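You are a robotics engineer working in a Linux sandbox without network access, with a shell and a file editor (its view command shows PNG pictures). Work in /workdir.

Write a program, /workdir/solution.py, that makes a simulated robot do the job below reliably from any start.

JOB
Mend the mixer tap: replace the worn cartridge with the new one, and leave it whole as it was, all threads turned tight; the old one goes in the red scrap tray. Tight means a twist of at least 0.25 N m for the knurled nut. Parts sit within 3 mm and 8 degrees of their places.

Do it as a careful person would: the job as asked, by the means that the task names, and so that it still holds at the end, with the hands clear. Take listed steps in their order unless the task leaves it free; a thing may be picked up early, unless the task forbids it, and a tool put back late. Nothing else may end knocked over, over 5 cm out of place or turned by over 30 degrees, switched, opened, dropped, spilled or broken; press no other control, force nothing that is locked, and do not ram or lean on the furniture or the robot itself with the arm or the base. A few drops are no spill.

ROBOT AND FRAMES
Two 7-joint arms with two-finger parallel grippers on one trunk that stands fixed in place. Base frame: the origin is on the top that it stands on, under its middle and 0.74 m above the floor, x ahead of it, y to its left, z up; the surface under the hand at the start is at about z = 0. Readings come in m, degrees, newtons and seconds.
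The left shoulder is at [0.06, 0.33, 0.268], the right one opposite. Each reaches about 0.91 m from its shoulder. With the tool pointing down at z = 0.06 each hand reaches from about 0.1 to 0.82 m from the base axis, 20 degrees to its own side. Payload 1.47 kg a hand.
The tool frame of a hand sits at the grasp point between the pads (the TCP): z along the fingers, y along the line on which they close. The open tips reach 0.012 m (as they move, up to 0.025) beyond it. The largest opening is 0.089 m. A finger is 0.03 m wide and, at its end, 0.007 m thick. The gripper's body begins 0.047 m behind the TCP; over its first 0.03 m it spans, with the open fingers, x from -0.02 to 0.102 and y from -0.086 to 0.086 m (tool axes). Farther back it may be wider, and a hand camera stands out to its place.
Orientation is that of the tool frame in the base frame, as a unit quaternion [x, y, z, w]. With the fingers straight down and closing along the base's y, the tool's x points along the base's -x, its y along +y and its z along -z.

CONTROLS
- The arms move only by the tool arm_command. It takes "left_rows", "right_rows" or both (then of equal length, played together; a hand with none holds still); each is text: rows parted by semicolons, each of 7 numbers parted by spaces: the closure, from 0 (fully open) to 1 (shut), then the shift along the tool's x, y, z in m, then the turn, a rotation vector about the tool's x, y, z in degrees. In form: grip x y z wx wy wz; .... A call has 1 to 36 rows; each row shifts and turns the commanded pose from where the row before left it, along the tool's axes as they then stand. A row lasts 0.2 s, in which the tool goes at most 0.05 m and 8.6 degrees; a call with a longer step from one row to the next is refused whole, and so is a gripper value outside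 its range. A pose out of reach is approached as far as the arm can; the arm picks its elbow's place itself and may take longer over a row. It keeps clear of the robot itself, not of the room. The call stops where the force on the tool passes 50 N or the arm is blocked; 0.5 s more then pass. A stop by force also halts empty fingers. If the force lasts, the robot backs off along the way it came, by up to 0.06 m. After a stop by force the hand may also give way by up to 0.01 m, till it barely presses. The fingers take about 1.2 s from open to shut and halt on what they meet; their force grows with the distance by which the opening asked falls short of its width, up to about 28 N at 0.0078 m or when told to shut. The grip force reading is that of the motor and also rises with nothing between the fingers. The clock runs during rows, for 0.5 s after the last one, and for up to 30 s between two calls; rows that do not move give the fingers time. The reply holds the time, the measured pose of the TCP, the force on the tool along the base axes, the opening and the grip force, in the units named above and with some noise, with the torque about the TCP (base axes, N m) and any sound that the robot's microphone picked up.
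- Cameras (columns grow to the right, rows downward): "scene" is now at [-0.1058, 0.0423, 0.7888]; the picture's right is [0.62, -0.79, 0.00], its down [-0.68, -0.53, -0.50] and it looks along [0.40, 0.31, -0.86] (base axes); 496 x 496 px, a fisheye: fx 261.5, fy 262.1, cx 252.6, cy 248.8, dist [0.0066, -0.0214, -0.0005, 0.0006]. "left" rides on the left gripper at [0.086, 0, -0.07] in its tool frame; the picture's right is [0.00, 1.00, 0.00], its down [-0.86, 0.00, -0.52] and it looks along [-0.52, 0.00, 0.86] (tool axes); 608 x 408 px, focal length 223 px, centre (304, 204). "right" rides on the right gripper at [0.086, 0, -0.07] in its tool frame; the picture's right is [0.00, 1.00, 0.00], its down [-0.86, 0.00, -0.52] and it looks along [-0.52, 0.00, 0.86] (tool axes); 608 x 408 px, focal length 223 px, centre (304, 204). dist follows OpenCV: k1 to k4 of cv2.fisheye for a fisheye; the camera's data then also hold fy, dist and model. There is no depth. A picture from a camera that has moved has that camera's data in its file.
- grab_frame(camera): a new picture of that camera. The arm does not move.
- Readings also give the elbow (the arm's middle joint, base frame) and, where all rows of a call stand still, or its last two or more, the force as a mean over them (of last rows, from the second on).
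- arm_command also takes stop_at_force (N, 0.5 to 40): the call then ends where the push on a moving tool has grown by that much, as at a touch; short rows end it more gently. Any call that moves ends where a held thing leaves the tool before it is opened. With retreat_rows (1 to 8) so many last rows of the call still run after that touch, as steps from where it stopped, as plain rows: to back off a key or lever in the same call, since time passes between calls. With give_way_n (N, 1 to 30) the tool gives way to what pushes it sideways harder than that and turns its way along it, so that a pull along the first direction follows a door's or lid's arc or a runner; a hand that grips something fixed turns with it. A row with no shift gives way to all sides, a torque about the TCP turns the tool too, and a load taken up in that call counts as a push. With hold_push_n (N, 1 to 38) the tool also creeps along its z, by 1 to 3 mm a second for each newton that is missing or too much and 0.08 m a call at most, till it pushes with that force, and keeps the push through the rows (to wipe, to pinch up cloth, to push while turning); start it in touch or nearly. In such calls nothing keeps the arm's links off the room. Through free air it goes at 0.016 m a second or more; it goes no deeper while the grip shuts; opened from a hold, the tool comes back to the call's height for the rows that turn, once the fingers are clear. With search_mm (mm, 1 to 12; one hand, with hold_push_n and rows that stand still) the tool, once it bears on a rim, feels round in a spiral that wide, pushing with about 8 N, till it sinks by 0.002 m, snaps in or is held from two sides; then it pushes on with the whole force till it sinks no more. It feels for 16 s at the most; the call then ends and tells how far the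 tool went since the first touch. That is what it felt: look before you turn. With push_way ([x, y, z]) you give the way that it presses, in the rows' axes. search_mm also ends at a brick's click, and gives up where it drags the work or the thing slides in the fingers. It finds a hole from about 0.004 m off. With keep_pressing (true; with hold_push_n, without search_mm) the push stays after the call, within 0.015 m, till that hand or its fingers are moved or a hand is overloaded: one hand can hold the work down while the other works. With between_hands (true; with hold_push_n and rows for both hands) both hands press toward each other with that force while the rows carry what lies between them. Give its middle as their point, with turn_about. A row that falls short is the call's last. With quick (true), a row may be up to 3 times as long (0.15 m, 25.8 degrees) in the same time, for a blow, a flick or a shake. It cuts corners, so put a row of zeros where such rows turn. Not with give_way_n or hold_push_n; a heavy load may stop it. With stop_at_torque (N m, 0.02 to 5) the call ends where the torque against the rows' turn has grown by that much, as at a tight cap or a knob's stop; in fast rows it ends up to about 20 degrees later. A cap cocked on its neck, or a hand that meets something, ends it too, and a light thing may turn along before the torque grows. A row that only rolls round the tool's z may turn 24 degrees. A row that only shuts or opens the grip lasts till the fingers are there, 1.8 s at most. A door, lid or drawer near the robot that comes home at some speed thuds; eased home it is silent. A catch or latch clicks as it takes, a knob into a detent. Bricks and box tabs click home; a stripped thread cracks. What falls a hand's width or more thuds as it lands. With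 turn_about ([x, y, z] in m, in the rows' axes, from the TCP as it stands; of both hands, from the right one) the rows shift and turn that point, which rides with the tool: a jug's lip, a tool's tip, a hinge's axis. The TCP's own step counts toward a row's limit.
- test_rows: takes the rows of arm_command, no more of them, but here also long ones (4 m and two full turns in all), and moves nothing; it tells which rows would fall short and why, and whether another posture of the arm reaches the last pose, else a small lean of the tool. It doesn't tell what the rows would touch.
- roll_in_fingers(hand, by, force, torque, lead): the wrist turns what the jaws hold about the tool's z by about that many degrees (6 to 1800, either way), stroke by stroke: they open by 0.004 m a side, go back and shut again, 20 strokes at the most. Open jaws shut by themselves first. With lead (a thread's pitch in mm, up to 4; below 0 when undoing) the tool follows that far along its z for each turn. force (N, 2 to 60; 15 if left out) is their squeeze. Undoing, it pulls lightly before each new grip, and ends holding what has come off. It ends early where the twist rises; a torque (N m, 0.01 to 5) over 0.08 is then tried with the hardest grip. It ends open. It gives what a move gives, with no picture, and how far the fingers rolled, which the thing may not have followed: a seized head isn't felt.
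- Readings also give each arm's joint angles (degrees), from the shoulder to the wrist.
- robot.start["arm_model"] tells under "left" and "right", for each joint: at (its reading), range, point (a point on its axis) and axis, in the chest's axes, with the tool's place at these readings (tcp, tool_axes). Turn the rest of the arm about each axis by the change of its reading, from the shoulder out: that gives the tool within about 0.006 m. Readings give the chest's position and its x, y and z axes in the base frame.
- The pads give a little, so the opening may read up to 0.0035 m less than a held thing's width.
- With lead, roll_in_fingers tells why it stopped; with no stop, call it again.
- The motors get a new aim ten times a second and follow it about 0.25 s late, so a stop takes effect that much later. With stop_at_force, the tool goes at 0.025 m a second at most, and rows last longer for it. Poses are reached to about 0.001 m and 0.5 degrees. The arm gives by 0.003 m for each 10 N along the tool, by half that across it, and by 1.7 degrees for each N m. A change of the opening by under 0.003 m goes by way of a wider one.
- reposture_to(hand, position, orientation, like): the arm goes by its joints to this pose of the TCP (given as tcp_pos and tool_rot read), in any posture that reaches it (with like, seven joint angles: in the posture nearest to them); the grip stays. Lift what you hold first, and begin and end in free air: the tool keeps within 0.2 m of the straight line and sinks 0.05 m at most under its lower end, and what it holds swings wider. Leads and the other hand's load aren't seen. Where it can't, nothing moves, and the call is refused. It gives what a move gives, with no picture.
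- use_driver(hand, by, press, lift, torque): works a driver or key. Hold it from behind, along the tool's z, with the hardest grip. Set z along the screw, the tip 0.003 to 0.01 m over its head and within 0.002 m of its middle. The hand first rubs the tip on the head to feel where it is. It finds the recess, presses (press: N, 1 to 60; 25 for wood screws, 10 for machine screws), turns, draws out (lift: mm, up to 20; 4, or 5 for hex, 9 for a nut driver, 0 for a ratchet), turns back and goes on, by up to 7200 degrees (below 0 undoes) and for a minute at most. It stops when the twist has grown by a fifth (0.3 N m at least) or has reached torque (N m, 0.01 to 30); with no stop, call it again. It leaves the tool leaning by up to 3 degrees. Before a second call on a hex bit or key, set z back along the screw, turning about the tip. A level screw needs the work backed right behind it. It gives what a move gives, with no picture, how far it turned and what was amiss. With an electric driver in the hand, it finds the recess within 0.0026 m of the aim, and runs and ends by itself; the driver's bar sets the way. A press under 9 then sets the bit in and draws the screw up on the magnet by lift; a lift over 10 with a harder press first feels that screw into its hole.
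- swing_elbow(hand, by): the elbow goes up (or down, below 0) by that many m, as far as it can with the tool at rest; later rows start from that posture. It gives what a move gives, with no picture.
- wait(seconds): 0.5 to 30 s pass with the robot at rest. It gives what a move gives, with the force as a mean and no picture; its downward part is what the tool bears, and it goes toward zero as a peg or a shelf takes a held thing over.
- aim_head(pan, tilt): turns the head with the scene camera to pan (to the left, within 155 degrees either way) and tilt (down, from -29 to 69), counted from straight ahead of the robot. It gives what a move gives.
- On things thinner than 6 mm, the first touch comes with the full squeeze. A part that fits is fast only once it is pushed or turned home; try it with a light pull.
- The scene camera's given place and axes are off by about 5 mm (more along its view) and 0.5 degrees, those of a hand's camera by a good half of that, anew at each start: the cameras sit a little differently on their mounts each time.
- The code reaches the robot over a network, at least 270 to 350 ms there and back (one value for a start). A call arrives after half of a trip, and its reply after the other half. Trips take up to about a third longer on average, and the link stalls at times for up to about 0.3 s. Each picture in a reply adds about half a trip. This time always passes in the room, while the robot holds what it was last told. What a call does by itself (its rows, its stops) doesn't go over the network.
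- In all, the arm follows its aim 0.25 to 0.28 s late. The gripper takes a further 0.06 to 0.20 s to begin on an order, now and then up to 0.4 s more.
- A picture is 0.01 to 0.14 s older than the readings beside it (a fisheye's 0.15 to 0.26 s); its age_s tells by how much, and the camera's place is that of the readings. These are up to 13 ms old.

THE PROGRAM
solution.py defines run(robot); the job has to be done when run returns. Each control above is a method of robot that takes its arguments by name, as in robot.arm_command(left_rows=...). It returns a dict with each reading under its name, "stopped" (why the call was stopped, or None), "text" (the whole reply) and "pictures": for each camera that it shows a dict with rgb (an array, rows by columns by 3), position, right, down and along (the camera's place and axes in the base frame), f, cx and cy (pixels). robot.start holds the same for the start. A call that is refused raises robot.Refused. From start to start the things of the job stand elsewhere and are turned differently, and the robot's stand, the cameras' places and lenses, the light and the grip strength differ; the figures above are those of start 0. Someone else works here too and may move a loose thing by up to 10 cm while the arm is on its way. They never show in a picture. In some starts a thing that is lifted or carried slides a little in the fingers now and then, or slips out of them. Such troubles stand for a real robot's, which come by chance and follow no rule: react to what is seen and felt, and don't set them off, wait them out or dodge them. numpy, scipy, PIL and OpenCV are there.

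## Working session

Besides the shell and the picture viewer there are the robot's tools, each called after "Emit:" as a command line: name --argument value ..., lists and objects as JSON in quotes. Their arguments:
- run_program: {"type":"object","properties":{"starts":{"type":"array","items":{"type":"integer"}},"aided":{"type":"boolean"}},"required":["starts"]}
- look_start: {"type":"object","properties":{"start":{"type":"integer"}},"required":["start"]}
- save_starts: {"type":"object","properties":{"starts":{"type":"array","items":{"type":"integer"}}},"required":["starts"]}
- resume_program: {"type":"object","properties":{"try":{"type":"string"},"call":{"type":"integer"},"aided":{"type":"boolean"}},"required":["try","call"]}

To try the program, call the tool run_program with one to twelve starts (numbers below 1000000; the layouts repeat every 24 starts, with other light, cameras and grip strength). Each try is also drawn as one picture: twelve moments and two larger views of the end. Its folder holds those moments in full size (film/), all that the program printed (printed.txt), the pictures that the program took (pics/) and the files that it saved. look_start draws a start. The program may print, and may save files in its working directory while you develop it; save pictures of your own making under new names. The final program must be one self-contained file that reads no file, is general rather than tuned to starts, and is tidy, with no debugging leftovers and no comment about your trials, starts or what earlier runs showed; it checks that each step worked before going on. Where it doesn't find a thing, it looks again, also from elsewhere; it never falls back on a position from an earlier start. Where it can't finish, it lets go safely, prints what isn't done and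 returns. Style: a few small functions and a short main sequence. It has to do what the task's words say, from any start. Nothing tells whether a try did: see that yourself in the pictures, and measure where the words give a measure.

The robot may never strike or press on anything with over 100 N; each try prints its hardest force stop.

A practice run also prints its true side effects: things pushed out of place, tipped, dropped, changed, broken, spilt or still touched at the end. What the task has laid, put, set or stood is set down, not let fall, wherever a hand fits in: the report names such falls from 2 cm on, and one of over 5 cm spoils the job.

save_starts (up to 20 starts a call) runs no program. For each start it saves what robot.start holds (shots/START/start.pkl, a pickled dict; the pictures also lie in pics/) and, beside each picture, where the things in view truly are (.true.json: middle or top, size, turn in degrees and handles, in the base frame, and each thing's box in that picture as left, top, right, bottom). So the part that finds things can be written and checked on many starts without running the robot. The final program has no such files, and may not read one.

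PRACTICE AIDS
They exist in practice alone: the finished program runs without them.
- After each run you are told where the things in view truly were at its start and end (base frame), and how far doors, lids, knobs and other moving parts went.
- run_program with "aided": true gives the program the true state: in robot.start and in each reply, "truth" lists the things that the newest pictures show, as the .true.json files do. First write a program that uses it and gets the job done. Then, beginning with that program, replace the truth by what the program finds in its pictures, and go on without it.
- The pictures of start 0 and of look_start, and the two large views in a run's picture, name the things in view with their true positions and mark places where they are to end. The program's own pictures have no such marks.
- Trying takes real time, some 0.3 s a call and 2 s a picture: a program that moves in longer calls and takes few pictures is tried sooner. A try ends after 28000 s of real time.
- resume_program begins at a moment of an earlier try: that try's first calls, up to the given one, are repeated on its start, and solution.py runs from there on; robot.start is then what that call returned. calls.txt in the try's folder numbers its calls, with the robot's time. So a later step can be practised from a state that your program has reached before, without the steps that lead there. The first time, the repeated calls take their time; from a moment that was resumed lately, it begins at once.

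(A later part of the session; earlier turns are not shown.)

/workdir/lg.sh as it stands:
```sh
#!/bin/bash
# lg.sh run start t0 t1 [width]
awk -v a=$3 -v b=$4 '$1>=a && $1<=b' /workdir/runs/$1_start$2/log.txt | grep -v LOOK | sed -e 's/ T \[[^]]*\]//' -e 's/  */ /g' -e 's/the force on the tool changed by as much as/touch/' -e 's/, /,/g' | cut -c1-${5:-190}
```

Emit:
run_program --starts '[0,5,10,12]' --aided true

```text
start 0: the program ran to its end; ended at 1188 s after 605 calls; force stops 0; side effects: none; picture: runs/023_start0/film.png
truly, at the start (base frame, m): new cartridge middle [0.764, 0.199, 0.035], turned -131.0 degrees; tap handle middle [0.548, 0.065, 0.15], turned 180.0 degrees; trim dome middle [0.58, 0.065, 0.117], turned 180.0 degrees; scrap top [0.02, 0.195, 0.004], turned 176.0 degrees; leaflet middle [0.548, -0.216, 0.133], turned 162.0 degrees
truly, at the end (base frame, m): new cartridge middle [0.531, 0.181, 0.035], turned 115.0 degrees; tap handle middle [0.297, 0.157, 0.012], turned -143.0 degrees; knurled nut middle [0.287, -0.003, 0.008], turned 177.0 degrees; trim dome middle [0.646, 0.2, 0.014], turned 127.0 degrees; worn cartridge middle [0.58, 0.065, 0.115], turned 180.0 degrees; scrap top [0.02, 0.195, 0.004], turned 176.0 degrees
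['tap err [-0.6 -0.8] -0.0', 'new  tilt 0', '152:right new cartridge: the new cartridge is not where it was', 'righted new  0', '287:topple handle the handle does not come to stand', '296:topple handle the handle does not come to stand', '305:right handle: the handle does not come to stand', '312:right handle: the handle slipped from the fingers', '364:right handle: the handle slipped from the fingers', '455:right handle: the handle slipped from the fingers', '499:right handle: the handle does not come to stand', '509:right handle: the handle does not come to stand', '518:right handle: the handle does not come to stand', '621:right handle: the handle slipped from the fingers', 'trim tilt 90', 'trim tilt 90', 'righted trim 0', '1035:topple knurled nut the knurled nut slipped from the fingers', 'knur tilt 90', 'righted knur 0'] cpu 122 t 1187

start 5: the program ran to its end; ended at 2348 s after 754 calls; force stops 1, the hardest at 50 N; side effects: none; picture: runs/023_start5/film.png
truly, at the start (base frame, m): new cartridge middle [0.199, 0.001, 0.035], turned -94.0 degrees; tap handle middle [0.274, -0.224, 0.15], turned -45.0 degrees; trim dome middle [0.251, -0.202, 0.117], turned -45.0 degrees; scrap top [0.555, -0.69, 0.004], turned -49.0 degrees; leaflet middle [0.508, -0.122, 0.133], turned -47.0 degrees
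truly, at the end (base frame, m): new cartridge middle [0.203, -0.057, 0.035], turned -131.0 degrees; tap handle middle [0.498, -0.318, 0.014], turned -137.0 degrees; knurled nut middle [0.251, -0.202, 0.113], turned -45.0 degrees; trim dome middle [0.268, -0.405, 0.027], turned 174.0 degrees; worn cartridge middle [0.251, -0.202, 0.115], turned -45.0 degrees; scrap top [0.555, -0.69, 0.004], turned -49.0 degrees; leaflet middle [0.508, -0.122, 0.133], turned -47.0 degrees; red scrap tray middle [0.555, -0.69, 0.015], turned -49.0 degrees
['tap err [-0.4  0.5] 0.1', 'new  tilt 90', '165:right new cartridge: the new cartridge is not where it was', '204:right new cartridge: the new cartridge slipped from the fingers', 'righted new  0', 'hand tilt 90', 'hand tilt 174', '520:right handle: the handle is not where it was', '682:right handle: the handle cannot be taken upright', '1084 REFUSED', '1120:right handle: the handle cannot be taken upright', '1168 REFUSED', '1266:right handle: the right hand did not get through: stopped in row 2 (right hand): the force', '1316 REFUSED', '1482:right handle: the handle is nowhere to be seen', '1664 REFUSED', '1700:right handle: the handle is nowhere to be seen', '1913:right handle: the handle is nowhere to be seen', '2148:right handle: the handle is nowhere to be seen', 'trim tilt 90', 'trim tilt 90', '2305:right trim dome: the fingers met something beside the trim dome', '2326:right trim dome: the fingers met something beside the trim dome', '2347:right trim dome: the fingers met something beside the trim dome', 'step.__name__} {part.name}: {failure}")\n    ~~~~~^^^^^^^^^^^^^^^^^^^^^^^^^^^^^^^^^^^^^^^^^^^\n  File "solution.py", line 1102, in print\n    def print(*a): log(\'PRINT\', *a); SUMMARY.append(\'%d:\' % CLOCK[0] + \' \'.join(map(str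, a))[:90]); assert len(SUMMARY) < 24\n                                                                                                           ^^^^^^^^^^^^^^^^^\nAssertionError\n'] cpu 1062 t 2347

start 10: the program ran to its end; ended at 1572 s after 739 calls; force stops 8, the hardest at 71 N; side effects: mt lever on the floor; picture: runs/023_start10/film.png
truly, at the start (base frame, m): new cartridge middle [0.118, -0.082, 0.035], turned 143.0 degrees; tap handle middle [0.115, 0.102, 0.15], turned 90.0 degrees; trim dome middle [0.115, 0.07, 0.117], turned 90.0 degrees
truly, at the end (base frame, m): new cartridge middle [0.221, -0.036, 0.035], turned 85.0 degrees; tap handle middle [0.717, 0.534, -0.728], turned 42.0 degrees; knurled nut middle [0.262, 0.243, 0.008], turned -167.0 degrees; trim dome middle [0.244, 0.145, 0.014], turned 36.0 degrees; worn cartridge middle [0.115, 0.07, 0.115], turned 90.0 degrees; scrap top [0.245, 0.63, 0.004], turned 86.0 degrees
['tap err [-0.6 -0.7] 0.0', 'new  tilt 90', 'righted new  0', 'hand tilt 0', 'hand tilt 90', '552:right handle: the handle cannot be taken upright', '769:right handle: the handle is nowhere to be seen', '836:right handle: the left hand did not get through: out of reach', '838:right handle: the left hand did not get through: out of reach', '841:right handle: the left hand did not get through: stopped in row 3 (left hand): the force o', '849:right handle: the left hand did not get through: stopped in row 2 (left hand): the force o', '857:right handle: the left hand did not get through: stopped in row 2 (left hand): the force o', '865:right handle: the left hand did not get through: stopped in row 3 (left hand): the force o', '874:remove trim dome: the left hand did not get through: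 stopped in row 2 (left hand): the for', '878:remove trim dome: the left hand did not get through: stopped in row 3 (left hand): the for', '882:remove trim dome: the left hand did not get through: stopped in row 3 (left hand): the for', '886:remove trim dome: the left hand did not get through: stopped in row 3 (left hand): the for', 'trim tilt 90', 'trim tilt 90', 'righted trim 0', 'knur tilt 90', 'knur tilt 90', 'righted knur 0'] cpu 341 t 1572

start 12: the program ran to its end; ended at 1998 s after 1021 calls; force stops 20, the hardest at 50 N; side effects: none; picture: runs/023_start12/film.png
truly, at the start (base frame, m): new cartridge middle [0.072, -0.09, 0.035], turned 177.0 degrees; tap handle middle [0.235, -0.152, 0.15], turned -90.0 degrees; trim dome middle [0.235, -0.12, 0.117], turned -90.0 degrees; leaflet middle [0.544, -0.181, 0.133], turned -70.0 degrees
truly, at the end (base frame, m): new cartridge middle [0.238, 0.027, 0.035], turned -72.0 degrees; tap handle middle [0.242, -0.3, 0.014], turned -86.0 degrees; knurled nut middle [0.346, 0.097, 0.008], turned 144.0 degrees; trim dome middle [0.376, -0.304, 0.014], turned 48.0 degrees; worn cartridge middle [0.235, -0.12, 0.115], turned -90.0 degrees; scrap top [0.105, -0.68, 0.004], turned -94.0 degrees
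['tap err [1.3 0.2] 0.2', 'new  tilt 90', 'righted new  0', 'hand tilt 90', 'hand tilt 90', '486:right handle: the handle cannot be taken upright', '606:right handle: the handle cannot be taken upright', '730:right handle: the handle cannot be taken upright', '854:right handle: the handle cannot be taken upright', '978:right handle: the handle cannot be taken upright', '1101:right handle: the handle cannot be taken upright', '1225:right handle: the handle cannot be taken upright', '1348:right handle: the handle cannot be taken upright', 'trim tilt 90', 'trim tilt 90', 'righted trim 0', 'knur tilt 90', 'knur tilt 90', 'righted knur 0'] cpu 196 t 1998
```

```bash
cd /workdir; ./lg.sh 023 12 370 405 170; echo; ./lg.sh 023 0 272 296 170; grep -E "SEARCH handle|PICK handle|PRINT|MOVED" runs/023_start10/log.txt | awk '$1>200 && $1<600' | cut -c1-130
```

```text
 370.1 reposture_to r [0.388,-0.3941,0.2299] h -10.9 lean 0.1 F [-0.7,-0.2,-0.4] w 0.0888 J [ -9 -26 -1 141 0 64 0] 
 370.1 SEARCH handle score 0.24 shape 2 at [ 0.3693 -0.3596 0. ] err [-3.1 3.4] yaw -2.3 tilt 90
 375.5 fingers r [0.388,-0.3941,0.2298] h -11.0 lean 0.2 F [-0.02,0.09,-0.08] w 0.0001 J [ -9 -26 -1 141 0 64 0] 
 379.1 reposture_to r [0.3946,-0.3898,0.2295] h 219.6 lean 0.2 F [-0.5,0.2,0.4] w 0.0001 J [-12 -25 2 141 1 64 129] 
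 381.5 move r [0.3951,-0.3908,0.0959] h 219.7 lean 0.1 F [0.8,0.0,0.2] w 0.0001 J [-13 -11 3 153 0 38 129] 
 384.8 feel r [0.3935,-0.3913,0.0519] h 219.7 lean 0.1 F [-1.1,0.8,0.6] w 0.0001 J [-13 -3 3 155 0 28 129] 
 388.5 feel r [0.3599,-0.3459,0.0522] h 219.7 lean 0.0 F [0.8,-0.8,5.0] w 0.0001 J [ -9 -11 7 163 2 27 135] 
 391.0 move r [0.3577,-0.3451,0.2281] h 219.7 lean 0.0 F [0.3,0.2,0.5] w 0.0001 J [ -8 -34 4 147 2 66 134] 
 393.4 fingers r [0.3579,-0.3451,0.2279] h 219.8 lean 0.1 F [0.27,-0.07,-0.14] w 0.0883 J [ -8 -34 4 147 2 66 134] 
 397.1 reposture_to r [0.3697,-0.3584,0.2298] h -5.3 lean 0.1 F [0.9,-0.4,0.2] w 0.0883 J [ -4 -31 0 145 0 66 0] 
 397.1 SEARCH handle score 0.25 shape 2 at [ 0.3447 -0.3283 0. ] err [-3.5 3.5] yaw -0.9 tilt 90
 402.5 fingers r [0.3698,-0.3584,0.2298] h -5.3 lean 0.1 F [-0.08,-0.07,0.05] w 0.0 J [ -4 -31 0 145 0 66 0] 

 275.0 move l [0.6404,0.2436,0.2312] h 156.0 lean 0.3 F [0.3,0.3,-1.4] w 0.0357 J [ 12 22 -4 86 2 70 163] 
 282.2 reposture_to l [0.3743,0.1955,0.2298] h 185.6 lean 0.1 F [0.3,0.5,-1.0] w 0.0357 J [ 24 -24 -1 140 0 64 -150] 
 285.7 move l [0.3744,0.196,0.0746] h 185.2 lean 64.5 F [0.3,0.3,-0.9] w 0.0357 J [ 16 40 -5 98 17 104 -171] 
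 287.4 feel l [0.375,0.1956,0.0709] h 185.2 lean 64.5 F [0.3,-0.2,-0.7] w 0.0357 J [ 16 41 -5 98 17 104 -171] stopped in row 2 (left hand): touch w
 287.4 PRINT topple handle the handle does not come to stand
 290.9 move l [0.3754,0.1962,0.2312] h 185.2 lean 64.9 F [0.3,0.4,-0.6] w 0.0357 J [ 15 26 -6 93 18 123 -165] 
 290.9 HELD handle in tool [-20.4 23.4 22.9] centre [27.6 -8.2 0.5] yaw err 105.6 tilt 90 pitch 65.0
 294.5 move l [0.3744,0.1945,0.0753] h 185.6 lean 65.1 F [-0.5,0.6,-0.4] w 0.0357 J [ 16 41 -5 97 18 105 -171] 
 219.2 PICK handle left
 255.5 SEARCH handle score 0.47 shape 0 at [0.2547 0.217  0.    ] err [ 0.4 -0.3] yaw 0.0
 255.5 SEARCH handle score 0.47 shape 0 at [0.2548 0.2169 0.    ] err [ 0.6 -0.3] yaw 0.0
 255.5 PICK handle left
 297.2 SEARCH handle score 0.39 shape 0 at [0.2561 0.2188 0.    ] err [-0.6 -0.9] yaw 1.3
 297.2 SEARCH handle score 0.40 shape 0 at [0.2562 0.2193 0.    ] err [-0.5 -0.4] yaw 0.7
 297.2 PICK handle left
 340.8 SEARCH handle score 0.31 shape 1 at [0.2976 0.2199 0.    ] err [-1.   5.8] yaw -0.8 tilt 90
 345.3 SEARCH handle score 0.35 shape 1 at [0.2975 0.2192 0.    ] err [-1.   5.1] yaw -0.5 tilt 90
 367.5 SEARCH handle score 0.35 shape 1 at [0.3019 0.2558 0.    ] err [0.8 4.8] yaw 0.7 tilt 90
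 390.4 SEARCH handle score 0.37 shape 1 at [0.3082 0.2961 0.    ] err [-0.3  6.5] yaw -1.0 tilt 90
 417.7 SEARCH handle score 0.25 shape 1 at [0.331  0.3391 0.    ] err [4.4 6. ] yaw -1.8 tilt 90
 447.4 SEARCH handle score 0.26 shape 1 at [0.1018 0.5107 0.    ] err [-263.5  148.1] yaw -143.4 tilt 90
 461.4 SEARCH handle score 0.21 shape 1 at [-0.2083  0.5373  0.    ] err [-573.5  174.7] yaw -95.0 tilt 90
 477.1 SEARCH handle score 0.20 shape 2 at [0.1473 0.3987 0.    ] err [-217.9   36.1] yaw 20.9 tilt 90
 495.4 SEARCH handle score 0.23 shape 1 at [0.3714 0.3646 0.    ] err [6.2 2. ] yaw 0.0 tilt 90
 500.7 SEARCH handle score 0.29 shape 1 at [0.3713 0.3647 0.    ] err [6.  2.1] yaw -0.6 tilt 90
 522.2 SEARCH handle score 0.19 shape 1 at [0.4068 0.3767 0.    ] err [3.8 1.7] yaw 5.6 tilt 90
 552.4 PRINT right handle: the handle cannot be taken upright
 556.2 SEARCH handle score 0.17 shape 2 at [0.1572 0.1682 0.    ] err [-536.4 -344.7] yaw -135.8 tilt 174
 574.5 SEARCH handle score 0.19 shape 1 at [0.2253 0.3987 0.    ] err [-468.3 -114.2] yaw 43.9 tilt 174
 591.4 SEARCH handle score 0.18 shape 2 at [0.0065 0.5088 0.    ] err [-687.1   -4.1] yaw 110.5 tilt 174
```

```bash
cd /workdir; for s in 0 5 10 12; do echo == $s; grep -E "TOPPLE|PICK|feel|PRINT|MOVED" runs/023_start$s/log.txt | awk '/TOPPLE trim/{f=1} /TOPPLE knur/{f=0} f' | sed -e 's/ F \[.*J/ J/' -e "s/{.*'tilt'/tilt/" -e 's/  */ /g' -e 's/stopped in.*/STOP/'| cut -c1-120 | head -12; done; grep -l . runs/023_start0/data/*held* | head -8; grep -E "LOOK.*held|MOVED" runs/023_start0/log.txt | head -12
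```

```text
== 0
 655.5 TOPPLE trim dome tilt: 0, 'foot_top_z': [0.0, 0.028]}
 655.5 PICK trim dome left
 663.5 MOVED new cartridge [0.5018 0.1928 0. ] [0.531 0.181 0. ]
 670.5 feel l [0.6522, 0.2, 0.0326] h 14.8 lean 25.4 J [ 7 64 2 48 7 90 22] 
 674.6 MOVED new cartridge [0.5018 0.1928 0. ] [0.531 0.181 0. ]
 688.0 feel l [0.2727, 0.0634, 0.0326] h 85.5 lean 64.8 J [ 61 43 7 103 -27 97 169] STOP
 699.8 MOVED new cartridge [0.5018 0.1928 0. ] [0.531 0.181 0. ]
 699.8 MOVED new cartridge [0.5018 0.1928 0. ] [0.531 0.181 0. ]
 699.8 TOPPLE trim dome tilt: 90, 'foot_top_z': [-0.011, 0.065]}
 699.8 PICK trim dome left
 709.7 MOVED new cartridge [0.5018 0.1928 0. ] [0.531 0.181 0. ]
 715.7 feel l [0.2781, 0.0893, 0.0429] h 84.3 lean 25.0 J [ 82 -8 -37 164 65 15 66] 
== 5
2198.2 TOPPLE trim dome tilt: 0, 'foot_top_z': [0.0, 0.028]}
2198.2 PICK trim dome right
2213.6 feel r [0.2731, -0.4113, 0.0329] h -45.0 lean 25.1 J [-18 -2 -8 156 9 50 10] 
2232.1 feel r [0.275, -0.4202, 0.0341] h 115.2 lean 64.9 J [ -33 30 -9 127 22 87 -175] STOP
2247.5 TOPPLE trim dome tilt: 90, 'foot_top_z': [-0.01, 0.064]}
2247.5 PICK trim dome right
2263.6 feel r [0.262, -0.3991, 0.0442] h 117.4 lean 2.0 J [ -15 -28 -5 178 -4 32 -133] 
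2282.4 feel r [0.2675, -0.4058, 0.044] h 264.6 lean 1.2 J [-21 -28 2 178 0 28 76] STOP
2290.6 PICK trim dome right
2305.1 feel r [0.2713, -0.3958, 0.0703] h 69.3 lean 24.9 J [-23 -28 29 171 -13 44 -57] STOP
2305.1 PRINT right trim dome: the fingers met something beside the trim dome
2312.9 PICK trim dome right
== 10
 936.0 TOPPLE trim dome tilt: 0, 'foot_top_z': [0.0, 0.028]}
 936.0 PICK trim dome left
 946.7 feel l [0.2486, 0.1419, 0.0333] h -30.1 lean 24.8 J [ 42 3 0 148 6 52 6] 
 966.5 feel l [0.2607, 0.2159, 0.0345] h 107.8 lean 65.0 J [ 41 30 9 128 -23 87 175] STOP
 981.0 TOPPLE trim dome tilt: 90, 'foot_top_z': [-0.011, 0.065]}
 981.0 PICK trim dome left
 994.7 feel l [0.2608, 0.2372, 0.0431] h 108.6 lean 0.4 J [ 22 -27 2 178 3 28 130] 
1012.6 feel l [0.2447, 0.1458, 0.0432] h -45.0 lean 0.3 J [ 43 -17 2 171 1 25 0] STOP
1022.6 PICK trim dome left
1038.5 feel l [0.2412, 0.1457, 0.0446] h 121.4 lean 0.1 J [ 40 -18 6 171 4 26 164] 
1055.7 feel l [0.2448, 0.1457, 0.0436] h -44.9 lean 0.3 J [ 43 -17 1 170 1 26 0] STOP
1061.2 PICK trim dome left
== 12
1385.4 TOPPLE trim dome tilt: 0, 'foot_top_z': [0.0, 0.028]}
1385.4 PICK trim dome right
1400.1 feel r [0.3773, -0.3107, 0.0315] h 269.9 lean 24.8 J [ 10 1 -17 155 45 36 42] 
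1422.6 feel r [0.3558, -0.3958, 0.0336] h 125.0 lean 64.6 J [ -20 38 -11 112 26 94 -172] STOP
1434.4 TOPPLE trim dome tilt: 90, 'foot_top_z': [-0.005, 0.058]}
1434.4 PICK trim dome right
1449.5 feel r [0.3415, -0.3705, 0.0427] h 110.7 lean 24.8 J [-36 -16 38 170 -42 19 -68] 
1468.1 feel r [0.356, -0.3951, 0.0265] h 125.1 lean 65.0 J [ -20 39 -11 111 26 93 -172] STOP
1482.9 PICK trim dome right
1497.0 feel r [0.3542, -0.3868, 0.0299] h -45.1 lean 25.1 J [-10 8 -6 144 15 51 14] 
1516.9 feel r [0.3557, -0.3959, 0.0354] h 124.6 lean 65.0 J [ -20 38 -11 112 26 94 -172] STOP
1528.7 PICK trim dome right
runs/023_start0/data/017_held.pkl
runs/023_start0/data/023_held.pkl
runs/023_start0/data/025_held.pkl
runs/023_start0/data/029_held.pkl
runs/023_start0/data/030_held.pkl
runs/023_start0/data/031_held.pkl
runs/023_start0/data/032_held.pkl
runs/023_start0/data/035_held.pkl
 119.6 LOOK 17 held
 152.9 MOVED new cartridge [0.5033 0.1954 0.    ] [0.453 0.144 0.   ]
 162.3 MOVED new cartridge [0.5033 0.1954 0.    ] [0.453 0.144 0.   ]
 183.8 LOOK 23 held
 228.4 LOOK 25 held
 271.9 LOOK 29 held
 290.9 LOOK 30 held
 299.8 LOOK 31 held
 308.7 LOOK 32 held
 352.9 LOOK 35 held
 408.5 LOOK 38 held
 449.9 LOOK 41 held
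```

```bash
cd /workdir; wc -l src/*; cat mk.sh; cat src/a_head.py src/c_see.py
```

```text
   72 src/a_head.py
  171 src/b_arm.py
  172 src/c_see.py
   78 src/c_shapes.py
  175 src/d_cell.py
  283 src/e_job.py
  951 total
#!/bin/bash
# usage: mk.sh [dev]
cd /workdir; cat src/a_head.py src/c_see.py src/c_shapes.py src/b_arm.py src/d_cell.py src/e_job.py > solution.py
for f in "$@"; do cat dev/$f.py >> solution.py; done; python3 -m py_compile solution.py; wc -l solution.py
"""Replace the cartridge of a mixer tap and put the tap together again."""
from contextlib import suppress
from dataclasses import dataclass, replace
from itertools import product

import cv2
import numpy as np
from scipy.optimize import least_squares
from scipy.spatial.transform import Rotation

UP = np.array([0.0, 0.0, 1.0])
HOVER, HIGH = 0.23, 0.35    # tool heights that clear the tap, and the leaflet too
OPENING = 0.089             # of the fingers
PADS, TIPS = 0.018, 0.024   # how far beyond the TCP the fingers pinch, and where they end
PRONE = -25                 # the hand's pitch for taking a fallen part that is to be stood up
PITCH = 0.0015              # of the nut's thread
STROKE = 240                # degrees that the wrist turns the nut with one grip
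TIGHT = 0.25                # N m
CELL, LEVEL = 0.006, 0.015  # steps of the table's map, across and up
GRID = np.stack(np.meshgrid(np.arange(-0.5, 1.1, CELL), np.arange(-1, 1, CELL), 0.0, indexing="ij"), -1)[:, :, 0]


class Failed(Exception):
    """A step did not work."""


def unit(angle):
    return np.array([np.cos(np.radians(angle)), np.sin(np.radians(angle)), 0.0])


def bearing(v):
    return np.degrees(np.arctan2(v[1], v[0]))


def wrap(angle):
    return (angle + 180) % 360 - 180


def spin(axis, angle):
    return Rotation.from_rotvec(np.multiply(axis, angle), degrees=True).as_matrix()


def at(p, z):
    return np.array([p[0], p[1], z])


def apart(p, q):
    """Horizontal distance."""
    return np.linalg.norm((np.asarray(p) - q)[..., :2], axis=-1)


def cells(points):
    """The rows and columns of the map under the points."""
    return np.int32(np.clip(np.round((points - GRID[0, 0])[..., :2] / CELL), 0, np.subtract(GRID.shape[:2], 1)))


def lookup(values, points):
    return values[tuple(np.moveaxis(cells(points), -1, 0))]


def distances(free):
    """For each cell, the distance to the nearest one that is not free."""
    return cv2.distanceTransform(np.uint8(free), cv2.DIST_L2, 5) * CELL


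def peaks(values, spacing, count):
    """The points of the map with the highest values above zero, spaced apart."""
    found, values = [], values.copy()
    while len(found) < count and values.max() > 0:
        found.append(GRID.reshape(-1, 3)[values.argmax()])
        values[apart(GRID, found[-1]) < spacing] = 0
    return found

# ---------------------------------------------------------------- seeing

@dataclass(frozen=True, eq=False)
class Shape:
    """The look of a thing: convex pieces, each a colour (or None) and its corners. The first gives the main colour."""
    pieces: list
    turns: int = 1              # how many turns about the vertical a search has to try
    ground: str = "table"       # the colour around it
    axis: tuple = (0, 0, 1)     # where its top points
    underside: tuple = ()       # further pieces that show from the side of its foot


@dataclass
class Place:
    """Where a thing is: the middle of its foot, its turn, and how well which shape matched a picture there."""
    p: np.ndarray
    yaw: float = 0.0
    shape: Shape = None
    score: float = 0.0

    def put(self, points):
        return self.p + points @ spin(UP, self.yaw).T

    @property
    def axis(self):
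        return spin(UP, self.yaw) @ self.shape.axis

    @property
    def upright(self):
        return self.axis[2] > 0.9


# Ranges of red over blue, of green over both, and the most brightness: logarithms, less those of the table.
COLOURS = {"table": ((-0.3, 0.22), (-0.08, 0.08), 9), "grey": ((0.2, 0.68), (-0.1, 0.1), 9),
           "black": ((0.18, 0.7), (-0.1, 0.1), -0.35), "wood": ((0.6, 1.3), (-0.12, 0.14), 9),
           "brass": ((0.65, 9), (0.12, 9), 9), "red": ((0.55, 9), (-9, -0.12), 9), "blue": ((-9, 0.35), (-9, -0.06), 9)}
SURE = 0.15     # the least score of a match that counts


def within(x, low, high, fringe):
    return np.clip(np.minimum(x - low, high - x) / fringe + 0.5, 0, 1)


def blur(image, sigma):
    return cv2.GaussianBlur(image, (0, 0), sigma)


def edges(image):
    """The strength of the image's edges, and their doubled direction as a vector of that length."""
    gy, gx = np.gradient(image, axis=(0, 1))
    strength = np.sqrt((gx * gx + gy * gy).sum(2, keepdims=True)) + 1e-6
    return strength, np.dstack([(gx * gx - gy * gy).sum(2), 2 * (gx * gy).sum(2)]) / strength


def summit(scores):
    """The column and row of the highest score, to a fraction of a pixel."""
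    row, column = np.unravel_index(scores.argmax(), scores.shape)
    padded = np.pad(scores, 1, "reflect")
    triples = padded[row + 1, column:column + 3], padded[row:row + 3, column + 1]
    return np.add((column, row), [(c - a) / (4 * b - 2 * a - 2 * c + 1e-9) for a, b, c in triples])


class View:
    """A picture with its camera, its edges, and its colours as told against those at some points of the table."""

    def __init__(self, picture, table, mount):
        self.picture = picture
        self.remount(mount)
        rgb = blur(picture["rgb"].astype(np.float32), 0.7)
        strength, direction = edges(rgb / (blur(rgb.mean(2), 8)[..., None] + 15))
        self.edges = direction / (strength + 0.06)
        log = np.log(rgb + 5)
        samples = self.sample(log, table[:, None])[:, 0]
        samples = samples[samples.min(1) > 2.5] if samples.min(1).max() > 2.5 else log.reshape(-1, 3)
        bluer = samples[np.argsort(samples[:, 0] - samples[:, 2])[:len(samples) // 2 + 1]]
        red, green, blue = np.moveaxis(log - np.median(bluer, 0), 2, 0)
        warm, tint, light = red - blue, green - (red + blue) / 2, (red + green + blue) / 3
        self.off_hue = blur(warm - 3 * tint, 2)
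        self.colours = {name: within(warm, *warms, 0.16) * within(tint, *tints, 0.06) * within(light, -9, lightest, 0.4)
                        for name, (warms, tints, lightest) in COLOURS.items()}

    def remount(self, mount):
        """Correct the camera's given pose by a shift and a turn in its own axes."""
        axes = np.column_stack([self.picture[k] for k in ("right", "down", "along")])
        self.eye = self.picture["position"] + axes @ mount[:3]
        self.axes = axes @ Rotation.from_rotvec(mount[3:]).as_matrix()

    def project(self, points):
        camera = self.picture
        d = (points - self.eye) @ self.axes
        if camera.get("model") == "fisheye":
            r = np.hypot(d[..., :1], d[..., 1:2]) + 1e-9
            angle = np.arctan2(r, d[..., 2:])
            scale = angle * np.polyval([*camera["dist"][::-1], 1], np.minimum(angle, 1.2)**2) / r
        else:
            scale = 1 / np.maximum(d[..., 2:], 1e-4)
        return d[..., :2] * scale * [camera["f"], camera.get("fy", camera["f"])] + [camera["cx"], camera["cy"]]

    def sample(self, image, points):
        """The image's values at a grid of points in space; zero outside the picture."""
        return cv2.remap(image, self.project(points).astype(np.float32), None, cv2.INTER_LINEAR)

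    def sketch(self, place):
        """Draw the shape at its place: the drawing's corner in the picture, its pieces' colours, and their masks."""
        shape = place.shape
        pieces = sorted(shape.pieces, key=lambda piece: (np.max(piece[1] @ shape.axis).round(5),
                                                         -apart(place.put(piece[1].mean(0)), self.eye)))
        if place.axis @ (self.eye - place.p) < 0:
            pieces = [*pieces[::-1], *shape.underside]
        outlines = [np.clip(self.project(place.put(corners)), -100, 700) for _, corners in pieces]
        corner = np.floor(np.concatenate(outlines).min(0)).astype(int) - 5
        size = np.ceil(np.concatenate(outlines).max(0)).astype(int) + 6 - corner
        zoom = int(np.clip(250 / size.max(), 1, 4))
        canvas = np.zeros(size[::-1] * zoom, np.uint8)
        for k, outline in enumerate(outlines, 1):
            hull = cv2.convexHull(np.int32(((outline - corner + 0.5) * zoom - 0.5) * 16))
            cv2.fillConvexPoly(canvas, hull, k, shift=4)
        masks = [cv2.resize(np.float32(canvas == k), size, interpolation=cv2.INTER_AREA) for k in range(len(pieces) + 1)]
        return corner, [shape.ground] + [colour for colour, _ in pieces], np.dstack(masks)

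    def match(self, place, slack, soft=0.6):
        """Slide the shape from its place by up to slack pixels to where it fits best; the score is 1 at most."""
        corner, colours, masks = self.sketch(place)

        def slide(image, weights):
            shift = np.column_stack([np.eye(2), slack - corner])
            window = cv2.warpAffine(image, shift, np.add(masks.shape[1::-1], 2 * slack), flags=cv2.INTER_NEAREST)
            return cv2.matchTemplate(window, weights, cv2.TM_CCORR)

        strength, direction = edges(masks)
        scores = np.maximum(slide(self.edges, blur(direction, soft) / (strength.sum() + 1)), 0)
        masks[..., 0] *= blur(masks[..., 0], 2.5) < 0.95
        wanted = set(colours) - {None}
        for name in wanted:
            mask = masks[..., [colour == name for colour in colours]].sum(2)
            scores *= ((slide(self.colours[name], mask) + 2) / (mask.sum() + 2) * 0.8 + 0.2)**(2 / len(wanted))
        middle = place.p + place.shape.pieces[0][1][:, 2].max() * UP
        pixels_per_metre = (self.project(middle + 1e-4 * np.eye(3)[:2]) - self.project(middle)).T / 1e-4
        shift = np.linalg.lstsq(pixels_per_metre, summit(scores) - slack)[0]
        return replace(place, p=place.p + at(shift, 0), score=float(scores.max()))

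    def refine(self, place):
        """Improve a rough match, turning it by ever smaller steps."""
        step = 180 / place.shape.turns
        for _ in range(5 if place.shape.turns > 1 else 2):
            yaws = place.yaw + step * np.array([-1, 0, 1] if place.shape.turns > 1 else [0])
            place, step = best(self.match(replace(place, yaw=yaw), 4) for yaw in yaws), step / 2
        return place

    def fit(self, shape, p, slack):
        """The best match of the shape within about slack metres of p."""
        pixels = int(slack * self.picture["f"] / np.linalg.norm(p - self.eye)) + 2
        rough = [self.match(Place(p, yaw, shape), pixels, 1.5) for yaw in np.arange(shape.turns) * 360 / shape.turns]
        return best(self.refine(place) for place in sorted(rough, key=lambda place: -place.score)[:2])

    def search(self, shapes, region, guesses=()):
        """Match the shapes at the guesses, then where in the region their colour stands out from the table."""
        colour, corners = shapes[0].pieces[0]
        points, size = GRID + corners.mean(0) * UP, np.ptp(corners[:, 1])
        own, table = (self.sample(self.colours[name], points) for name in (colour, "table"))
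        promise = blur(own, size / CELL / 3) * blur(table, size / CELL)**2 * region
        found = Place(np.zeros(3))
        for p in [*guesses, *peaks(promise - 0.02, size, 6)]:
            found = best([found] + [self.fit(shape, p, 0.6 * size) for shape in shapes])
            if found.score > 1.5 * SURE:
                break
        return found


def best(places):
    return max(places, key=lambda place: place.score, default=Place(np.zeros(3)))
```

```bash
cd /workdir; cat src/c_shapes.py src/b_arm.py
```

```text
# ---------------------------------------------------------------- the things

def circle(radius, centre=(0, 0), arc=(0, 360)):
    return np.array([at(centre, 0) + radius * unit(a) for a in np.linspace(*arc, 25)])


def oblong(x0, x1, y):
    return np.array([[x0, -y, 0], [x1, -y, 0], [x1, y, 0], [x0, y, 0]])


def piece(colour, *layers):
    """The convex piece round some outlines, each at its height."""
    return [(colour, np.concatenate([outline + z * UP for outline, z in layers]))]


def solid(colour, outline, z0, z1):
    """A prism whose top stands out against its sides."""
    return piece(colour, (outline, z0), (outline, z1)) + piece(colour, (outline, z1 + 1e-4))


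def resting(pieces, underside, turns, falls, ground="table"):
    """The shapes of a part upright, and fallen over by each triple of turns about z, x and y."""
    shapes, body = [Shape(pieces, turns, ground)], pieces[0][1]
    for fall in falls:
        r = Rotation.from_euler("zxy", fall, degrees=True).as_matrix()
        shift = at(r[:, 2] * body[:, 2].max() / 2, np.min(body @ r[2]))
        top, bottom = ([(colour, corners @ r.T - shift) for colour, corners in side] for side in (pieces, underside))
        shapes.append(Shape(top, turns if fall[2] > 90 else max(turns, 18), ground, r[:, 2], bottom))
    return tuple(shapes)


def cartridge(colour, stem):
    pieces = solid(colour, circle(0.0175), 0, 0.036) + solid(stem, oblong(-0.0048, 0.0048, 0.0048), 0.051, 0.066)
    neck = piece(None, (circle(0.012), 0.036), (circle(0.012), 0.051))
    lying = resting(pieces[:3] + neck, [], 18, [(0, 0, 90)], None)[1]
    for shade, arc in ("blue", (-32, 32)), (colour, (32, 148)), ("red", (148, 212)), (colour, (212, 328)):
        sector = np.concatenate([circle(0.0117, arc=arc), circle(0.0057, arc=arc)])
        pieces += piece(shade, (sector, 0.036), (sector, 0.051))
    return Shape(pieces, 18, None), lying


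@dataclass(frozen=True, eq=False)
class Part:
    name: str
    shapes: tuple       # the upright one first
    width: float = 0    # between the fingers
    grip: float = 0     # height of the TCP over its foot when held
    gap: float = 0      # between the fingertips when they press it home,
    top: float = 0      # and how high over its foot they then touch it
    seat: float = 0     # height of its foot when fitted,
    entry: float = 0    # and when it first meets the tap


DOTS = {"red": np.array([-0.044, -0.0325, 0]), "blue": np.array([0.044, -0.0325, 0])}
BLOCK_TOP = 0.02
TAP = Part("tap", (Shape(
    solid("wood", oblong(-0.06, 0.06, 0.05), 0, BLOCK_TOP) + piece(None, (circle(0.026), 0.02), (circle(0.026), 0.106))
    + piece(None, *((circle(0.011)[:, ::-1] + (x, 0, 0), z) for x, z in ((0.025, 0.057), (0.16, 0.094), (0.185, 0.088))))
    + sum((piece(colour, (circle(0.008, p), BLOCK_TOP + 2e-4)) for colour, p in DOTS.items()), []), 24),))
TRAY = Part("scrap tray", (Shape(solid("red", oblong(-0.065, 0.065, 0.05), 0, 0.03), 24),))
HANDLE = Part("handle", resting(
    piece("grey", (circle(0.018), 0), (circle(0.018), 0.018), (circle(0.015), 0.022)) + piece("grey", (circle(0.015), 0.0221))
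    + piece("grey", (oblong(0.016, 0.017, 0.0065), 0.0185), (oblong(0.08, 0.081, 0.007), 0.028), (oblong(0.08, 0.081, 0.007), 0.032)),
    piece("grey", (circle(0.018), 0)) + piece(None, (oblong(-0.006, 0.006, 0.006), 0)),
    36, [(-8, 90, 0), (8, -90, 0), (0, 0, 186)]),
    width=0.036, grip=0.0255, gap=0, top=0.0255, seat=0.135, entry=0.149)
DOME = Part("trim dome", resting(
    piece("black", (circle(0.027), 0), (circle(0.027), 0.016), (circle(0.022), 0.0235), (circle(0.013), 0.0255))
    + piece(None, (circle(0.013), 0.0256)), piece(None, (circle(0.013), 0.0245)), 1, [(0, 0, 90), (0, 0, 180)]),
    width=0.054, grip=0.0255, gap=0.032, top=0.0275, seat=0.103, entry=0.149)
NUT = Part("knurled nut", resting(
    solid("brass", circle(0.024), 0, 0.0143) + piece(None, (circle(0.0123), 0.0145)),
    piece("brass", (circle(0.02), 0)) + piece(None, (circle(0.0123), 0.012)), 1, [(0, 0, 90), (0, 0, 180)]),
    width=0.048, grip=0.025, gap=0.032, top=0.0165, seat=0.105, entry=0.149)
NEW = Part("new cartridge", cartridge("grey", "brass"), width=0.024, grip=0.063, gap=0, top=0.069, seat=0.08, entry=0.113)
WORN = replace(NEW, name="worn cartridge", shapes=cartridge("wood", None))


# ---------------------------------------------------------------- moving

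@dataclass
class Hold:
    """How a part sits in the fingers."""
    part: Part
    yaw: float      # its turn from the hand's heading
    pitch: float    # the hand's pitch for setting it down
    drop: float     # from the pads down to its foot
    ready: bool     # whether it stands upright along the tool's axis


class Slipped(Exception):
    """The held part has left the fingers above that place."""

    def __init__(self, part, place):
        super().__init__(f"the {part.name} slipped from the fingers")
        self.part, self.place = part, place


class Arm:
    """One arm. The hand's heading is the bearing of its camera side, and a pitch raises that side."""

    def __init__(self, robot, side):
        model = robot.start["arm_model"][side]
        self.robot, self.side, self.reply = robot, side, robot.start
        self.shoulder = np.add(model["point"][0], robot.start["chest position"])
        self.mirror = np.sign(model["axis"][0][2])
        self.grip, self.hold, self.parked = 0.0, None, False
        self.home = at(self.shoulder + 0.4 * unit(self.outward(self.pos)), HIGH)

    def read(self, name):
        return self.reply[f"{self.side}_{name}"]

    @property
    def pos(self):
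        return np.array(self.read("tcp_pos"))

    @property
    def rot(self):
        return Rotation.from_quat(self.read("tool_rot")).as_matrix()

    @property
    def heading(self):
        return bearing(self.rot[:, 1]) + 90

    def outward(self, p):
        return bearing(p - self.shoulder)

    def turn(self, p, heading):
        """The wrist's roll from the middle of its range."""
        return wrap(heading - self.outward(p))

    def wrist(self, p, fingers):
        """The wrist's reach and height from the shoulder, with the TCP at p and the fingers pointing that way."""
        out = unit(self.outward(p))
        across = out - fingers * (out @ fingers)
        wrist = p - self.shoulder - 0.247 * fingers - 0.076 * across / np.linalg.norm(across)
        return wrist @ out, wrist[2]

    def overreach(self, p, fingers):
        reach, height = self.wrist(p, fingers)
        span = np.hypot(reach, height)
        return max(0, 0.06 - reach, 0.145 - span, span - 0.63, 0.16 - self.shoulder[2] - height)

    def lean(self, p):
        """The least lean of the fingers away from the shoulder with which the hand gets to p."""
        side = unit(self.outward(p) - 90)
        return next((a for a in sorted(range(-40, 50), key=abs) if not self.overreach(p, spin(side, a) @ -UP)), 60)

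    def aim(self, p, heading, pitch=0):
        """The hand's axes at p: so pitched, or else as nearly straight down as the arm allows."""
        axis, angle = (heading, pitch) if pitch else (self.outward(p), self.lean(p))
        return spin(unit(axis - 90), angle) @ spin(UP, heading) @ np.diag([1.0, -1.0, -1.0])

    def rows(self, p, r, step, turn=8.0):
        """Rows straight to the pose, the last steps ever shorter."""
        shift, twist = self.rot.T @ (p - self.pos), Rotation.from_matrix(self.rot.T @ r).as_rotvec(degrees=True)
        n = int(max(np.linalg.norm(shift) / step, np.linalg.norm(twist) / turn)) + 1
        marks = np.append(np.arange(n), [n - 0.4, n - 0.1, n]) / n
        return [[*(shift @ spin(twist, a) * (b - a)), *(twist * (b - a))] for a, b in zip(marks, marks[1:])]

    def text(self, rows):
        return {f"{self.side}_rows": "; ".join(" ".join(f"{v:.5f}" for v in (self.grip, *row)) for row in rows)}

    def call(self, control, **arguments):
        try:
            self.reply = getattr(self.robot, control)(**arguments)
        except self.robot.Refused as refusal:
            raise Failed(f"the {self.side} arm refuses: {refusal}") from None
        if self.hold and self.read("width") < 0.006:
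            hold, self.hold = self.hold, None
            raise Slipped(hold.part, Place(at(self.pos, 0), self.heading + hold.yaw, hold.part.shapes[0]))
        return self.reply["stopped"]

    def play(self, rows, **options):
        """Play rows; tell why they stopped, if they did."""
        for k in range(0, len(rows), 36):
            if self.call("arm_command", **self.text(rows[k:k + 36]), **options):
                break
        return self.reply["stopped"]

    def nudge(self, forward=0.0, roll=0.0, **options):
        """Make one small step along and about the tool's axis, and come to rest."""
        return self.play([[0, 0, forward, 0, 0, roll]] + [[0] * 6] * 2, **options)

    def fingers(self, gap):
        self.grip = float(np.clip(1 - gap / OPENING, 0, 1))
        self.play([[0] * 6])

    def roll(self, angle, step=24.0, lead=0.0, **options):
        """Turn about the tool's axis, clockwise from above, advancing by lead a turn."""
        n = int(abs(angle) / (step + 1e-6)) + 1
        return self.play([[0, 0, lead * angle / 360 / n, 0, 0, angle / n]] * n, **options)

    def check_reach(self, p, r):
        if f"{self.side} hand would fall short" in self.robot.test_rows(**self.text(self.rows(p, r, 4, 180))):
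            raise Failed(f"the {self.side} hand would fall short")

    def move(self, p, r, step=0.035, slack=0.015):
        stopped = self.play(self.rows(p, r, step))
        if stopped or np.linalg.norm(self.pos - p) > slack:
            raise Failed(f"the {self.side} hand did not get through: {stopped or 'out of reach'}")

    def settle(self, p, r):
        """Go to a pose close by, exactly."""
        for _ in range(2):
            if np.linalg.norm(self.pos - p) > 0.0008 or np.linalg.norm(self.rot - r) > 0.02:
                self.move(p, r, 0.02)

    def feel(self, p, force):
        """Go slowly toward p; tell whether the hand touched something on the way."""
        return bool(self.play(self.rows(p, self.rot, 0.005), stop_at_force=force))

    def rise(self, z):
        if self.pos[2] < z - 0.01:
            self.move(at(self.pos, z), self.aim(at(self.pos, z), self.heading), slack=0.05)

    def repose(self, p, r, joints):
        stopped = self.call("reposture_to", hand=self.side, position=p.tolist(),
                            orientation=Rotation.from_matrix(r).as_quat().tolist(), like=[float(j) for j in joints])
        if stopped:
            raise Failed(f"the {self.side} arm did not get through: {stopped}")

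    def swing(self, p, heading):
        """Go by the joints to p, with the elbow up in the arm's own plane."""
        upper, fore, r = 0.2977, 0.3512, self.aim(p, heading)
        reach, height = self.wrist(p, r[:, 2])
        d = np.clip(np.hypot(reach, height), 0.1, 0.64)
        lift = np.degrees(np.arctan2(reach, height) - np.arccos((upper**2 + d**2 - fore**2) / (2 * upper * d))) - 10
        bend = 203 - np.degrees(np.arccos((upper**2 + fore**2 - d**2) / (2 * upper * fore)))
        self.repose(p, r, [self.mirror * self.outward(p), lift, 0, bend, 0,
                           180 - lift - bend - self.lean(p), -self.mirror * self.turn(p, heading)])

    def park(self, parked=True):
        """Stand upright, out of the way of the other arm and the head camera, or come down, where the arm began."""
        if parked != self.parked:
            out = self.outward(self.home)
            self.rise(HIGH)
            self.swing(self.home, out)
            if parked:
                p = self.shoulder + 0.12 * unit(out) + 0.86 * UP
                self.repose(p, self.aim(p, out, 175), [self.mirror * out, -9, 0, 49, 0, -35, 0])
            self.parked = parked

    def arc(self, p):
        """The points that the hand passes as it swings to p."""
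        ends = [(self.outward(q), apart(q, self.shoulder)) for q in (self.pos, p)]
        return np.array([self.shoulder + reach * unit(angle) for angle, reach in np.linspace(*ends, 30)])
```

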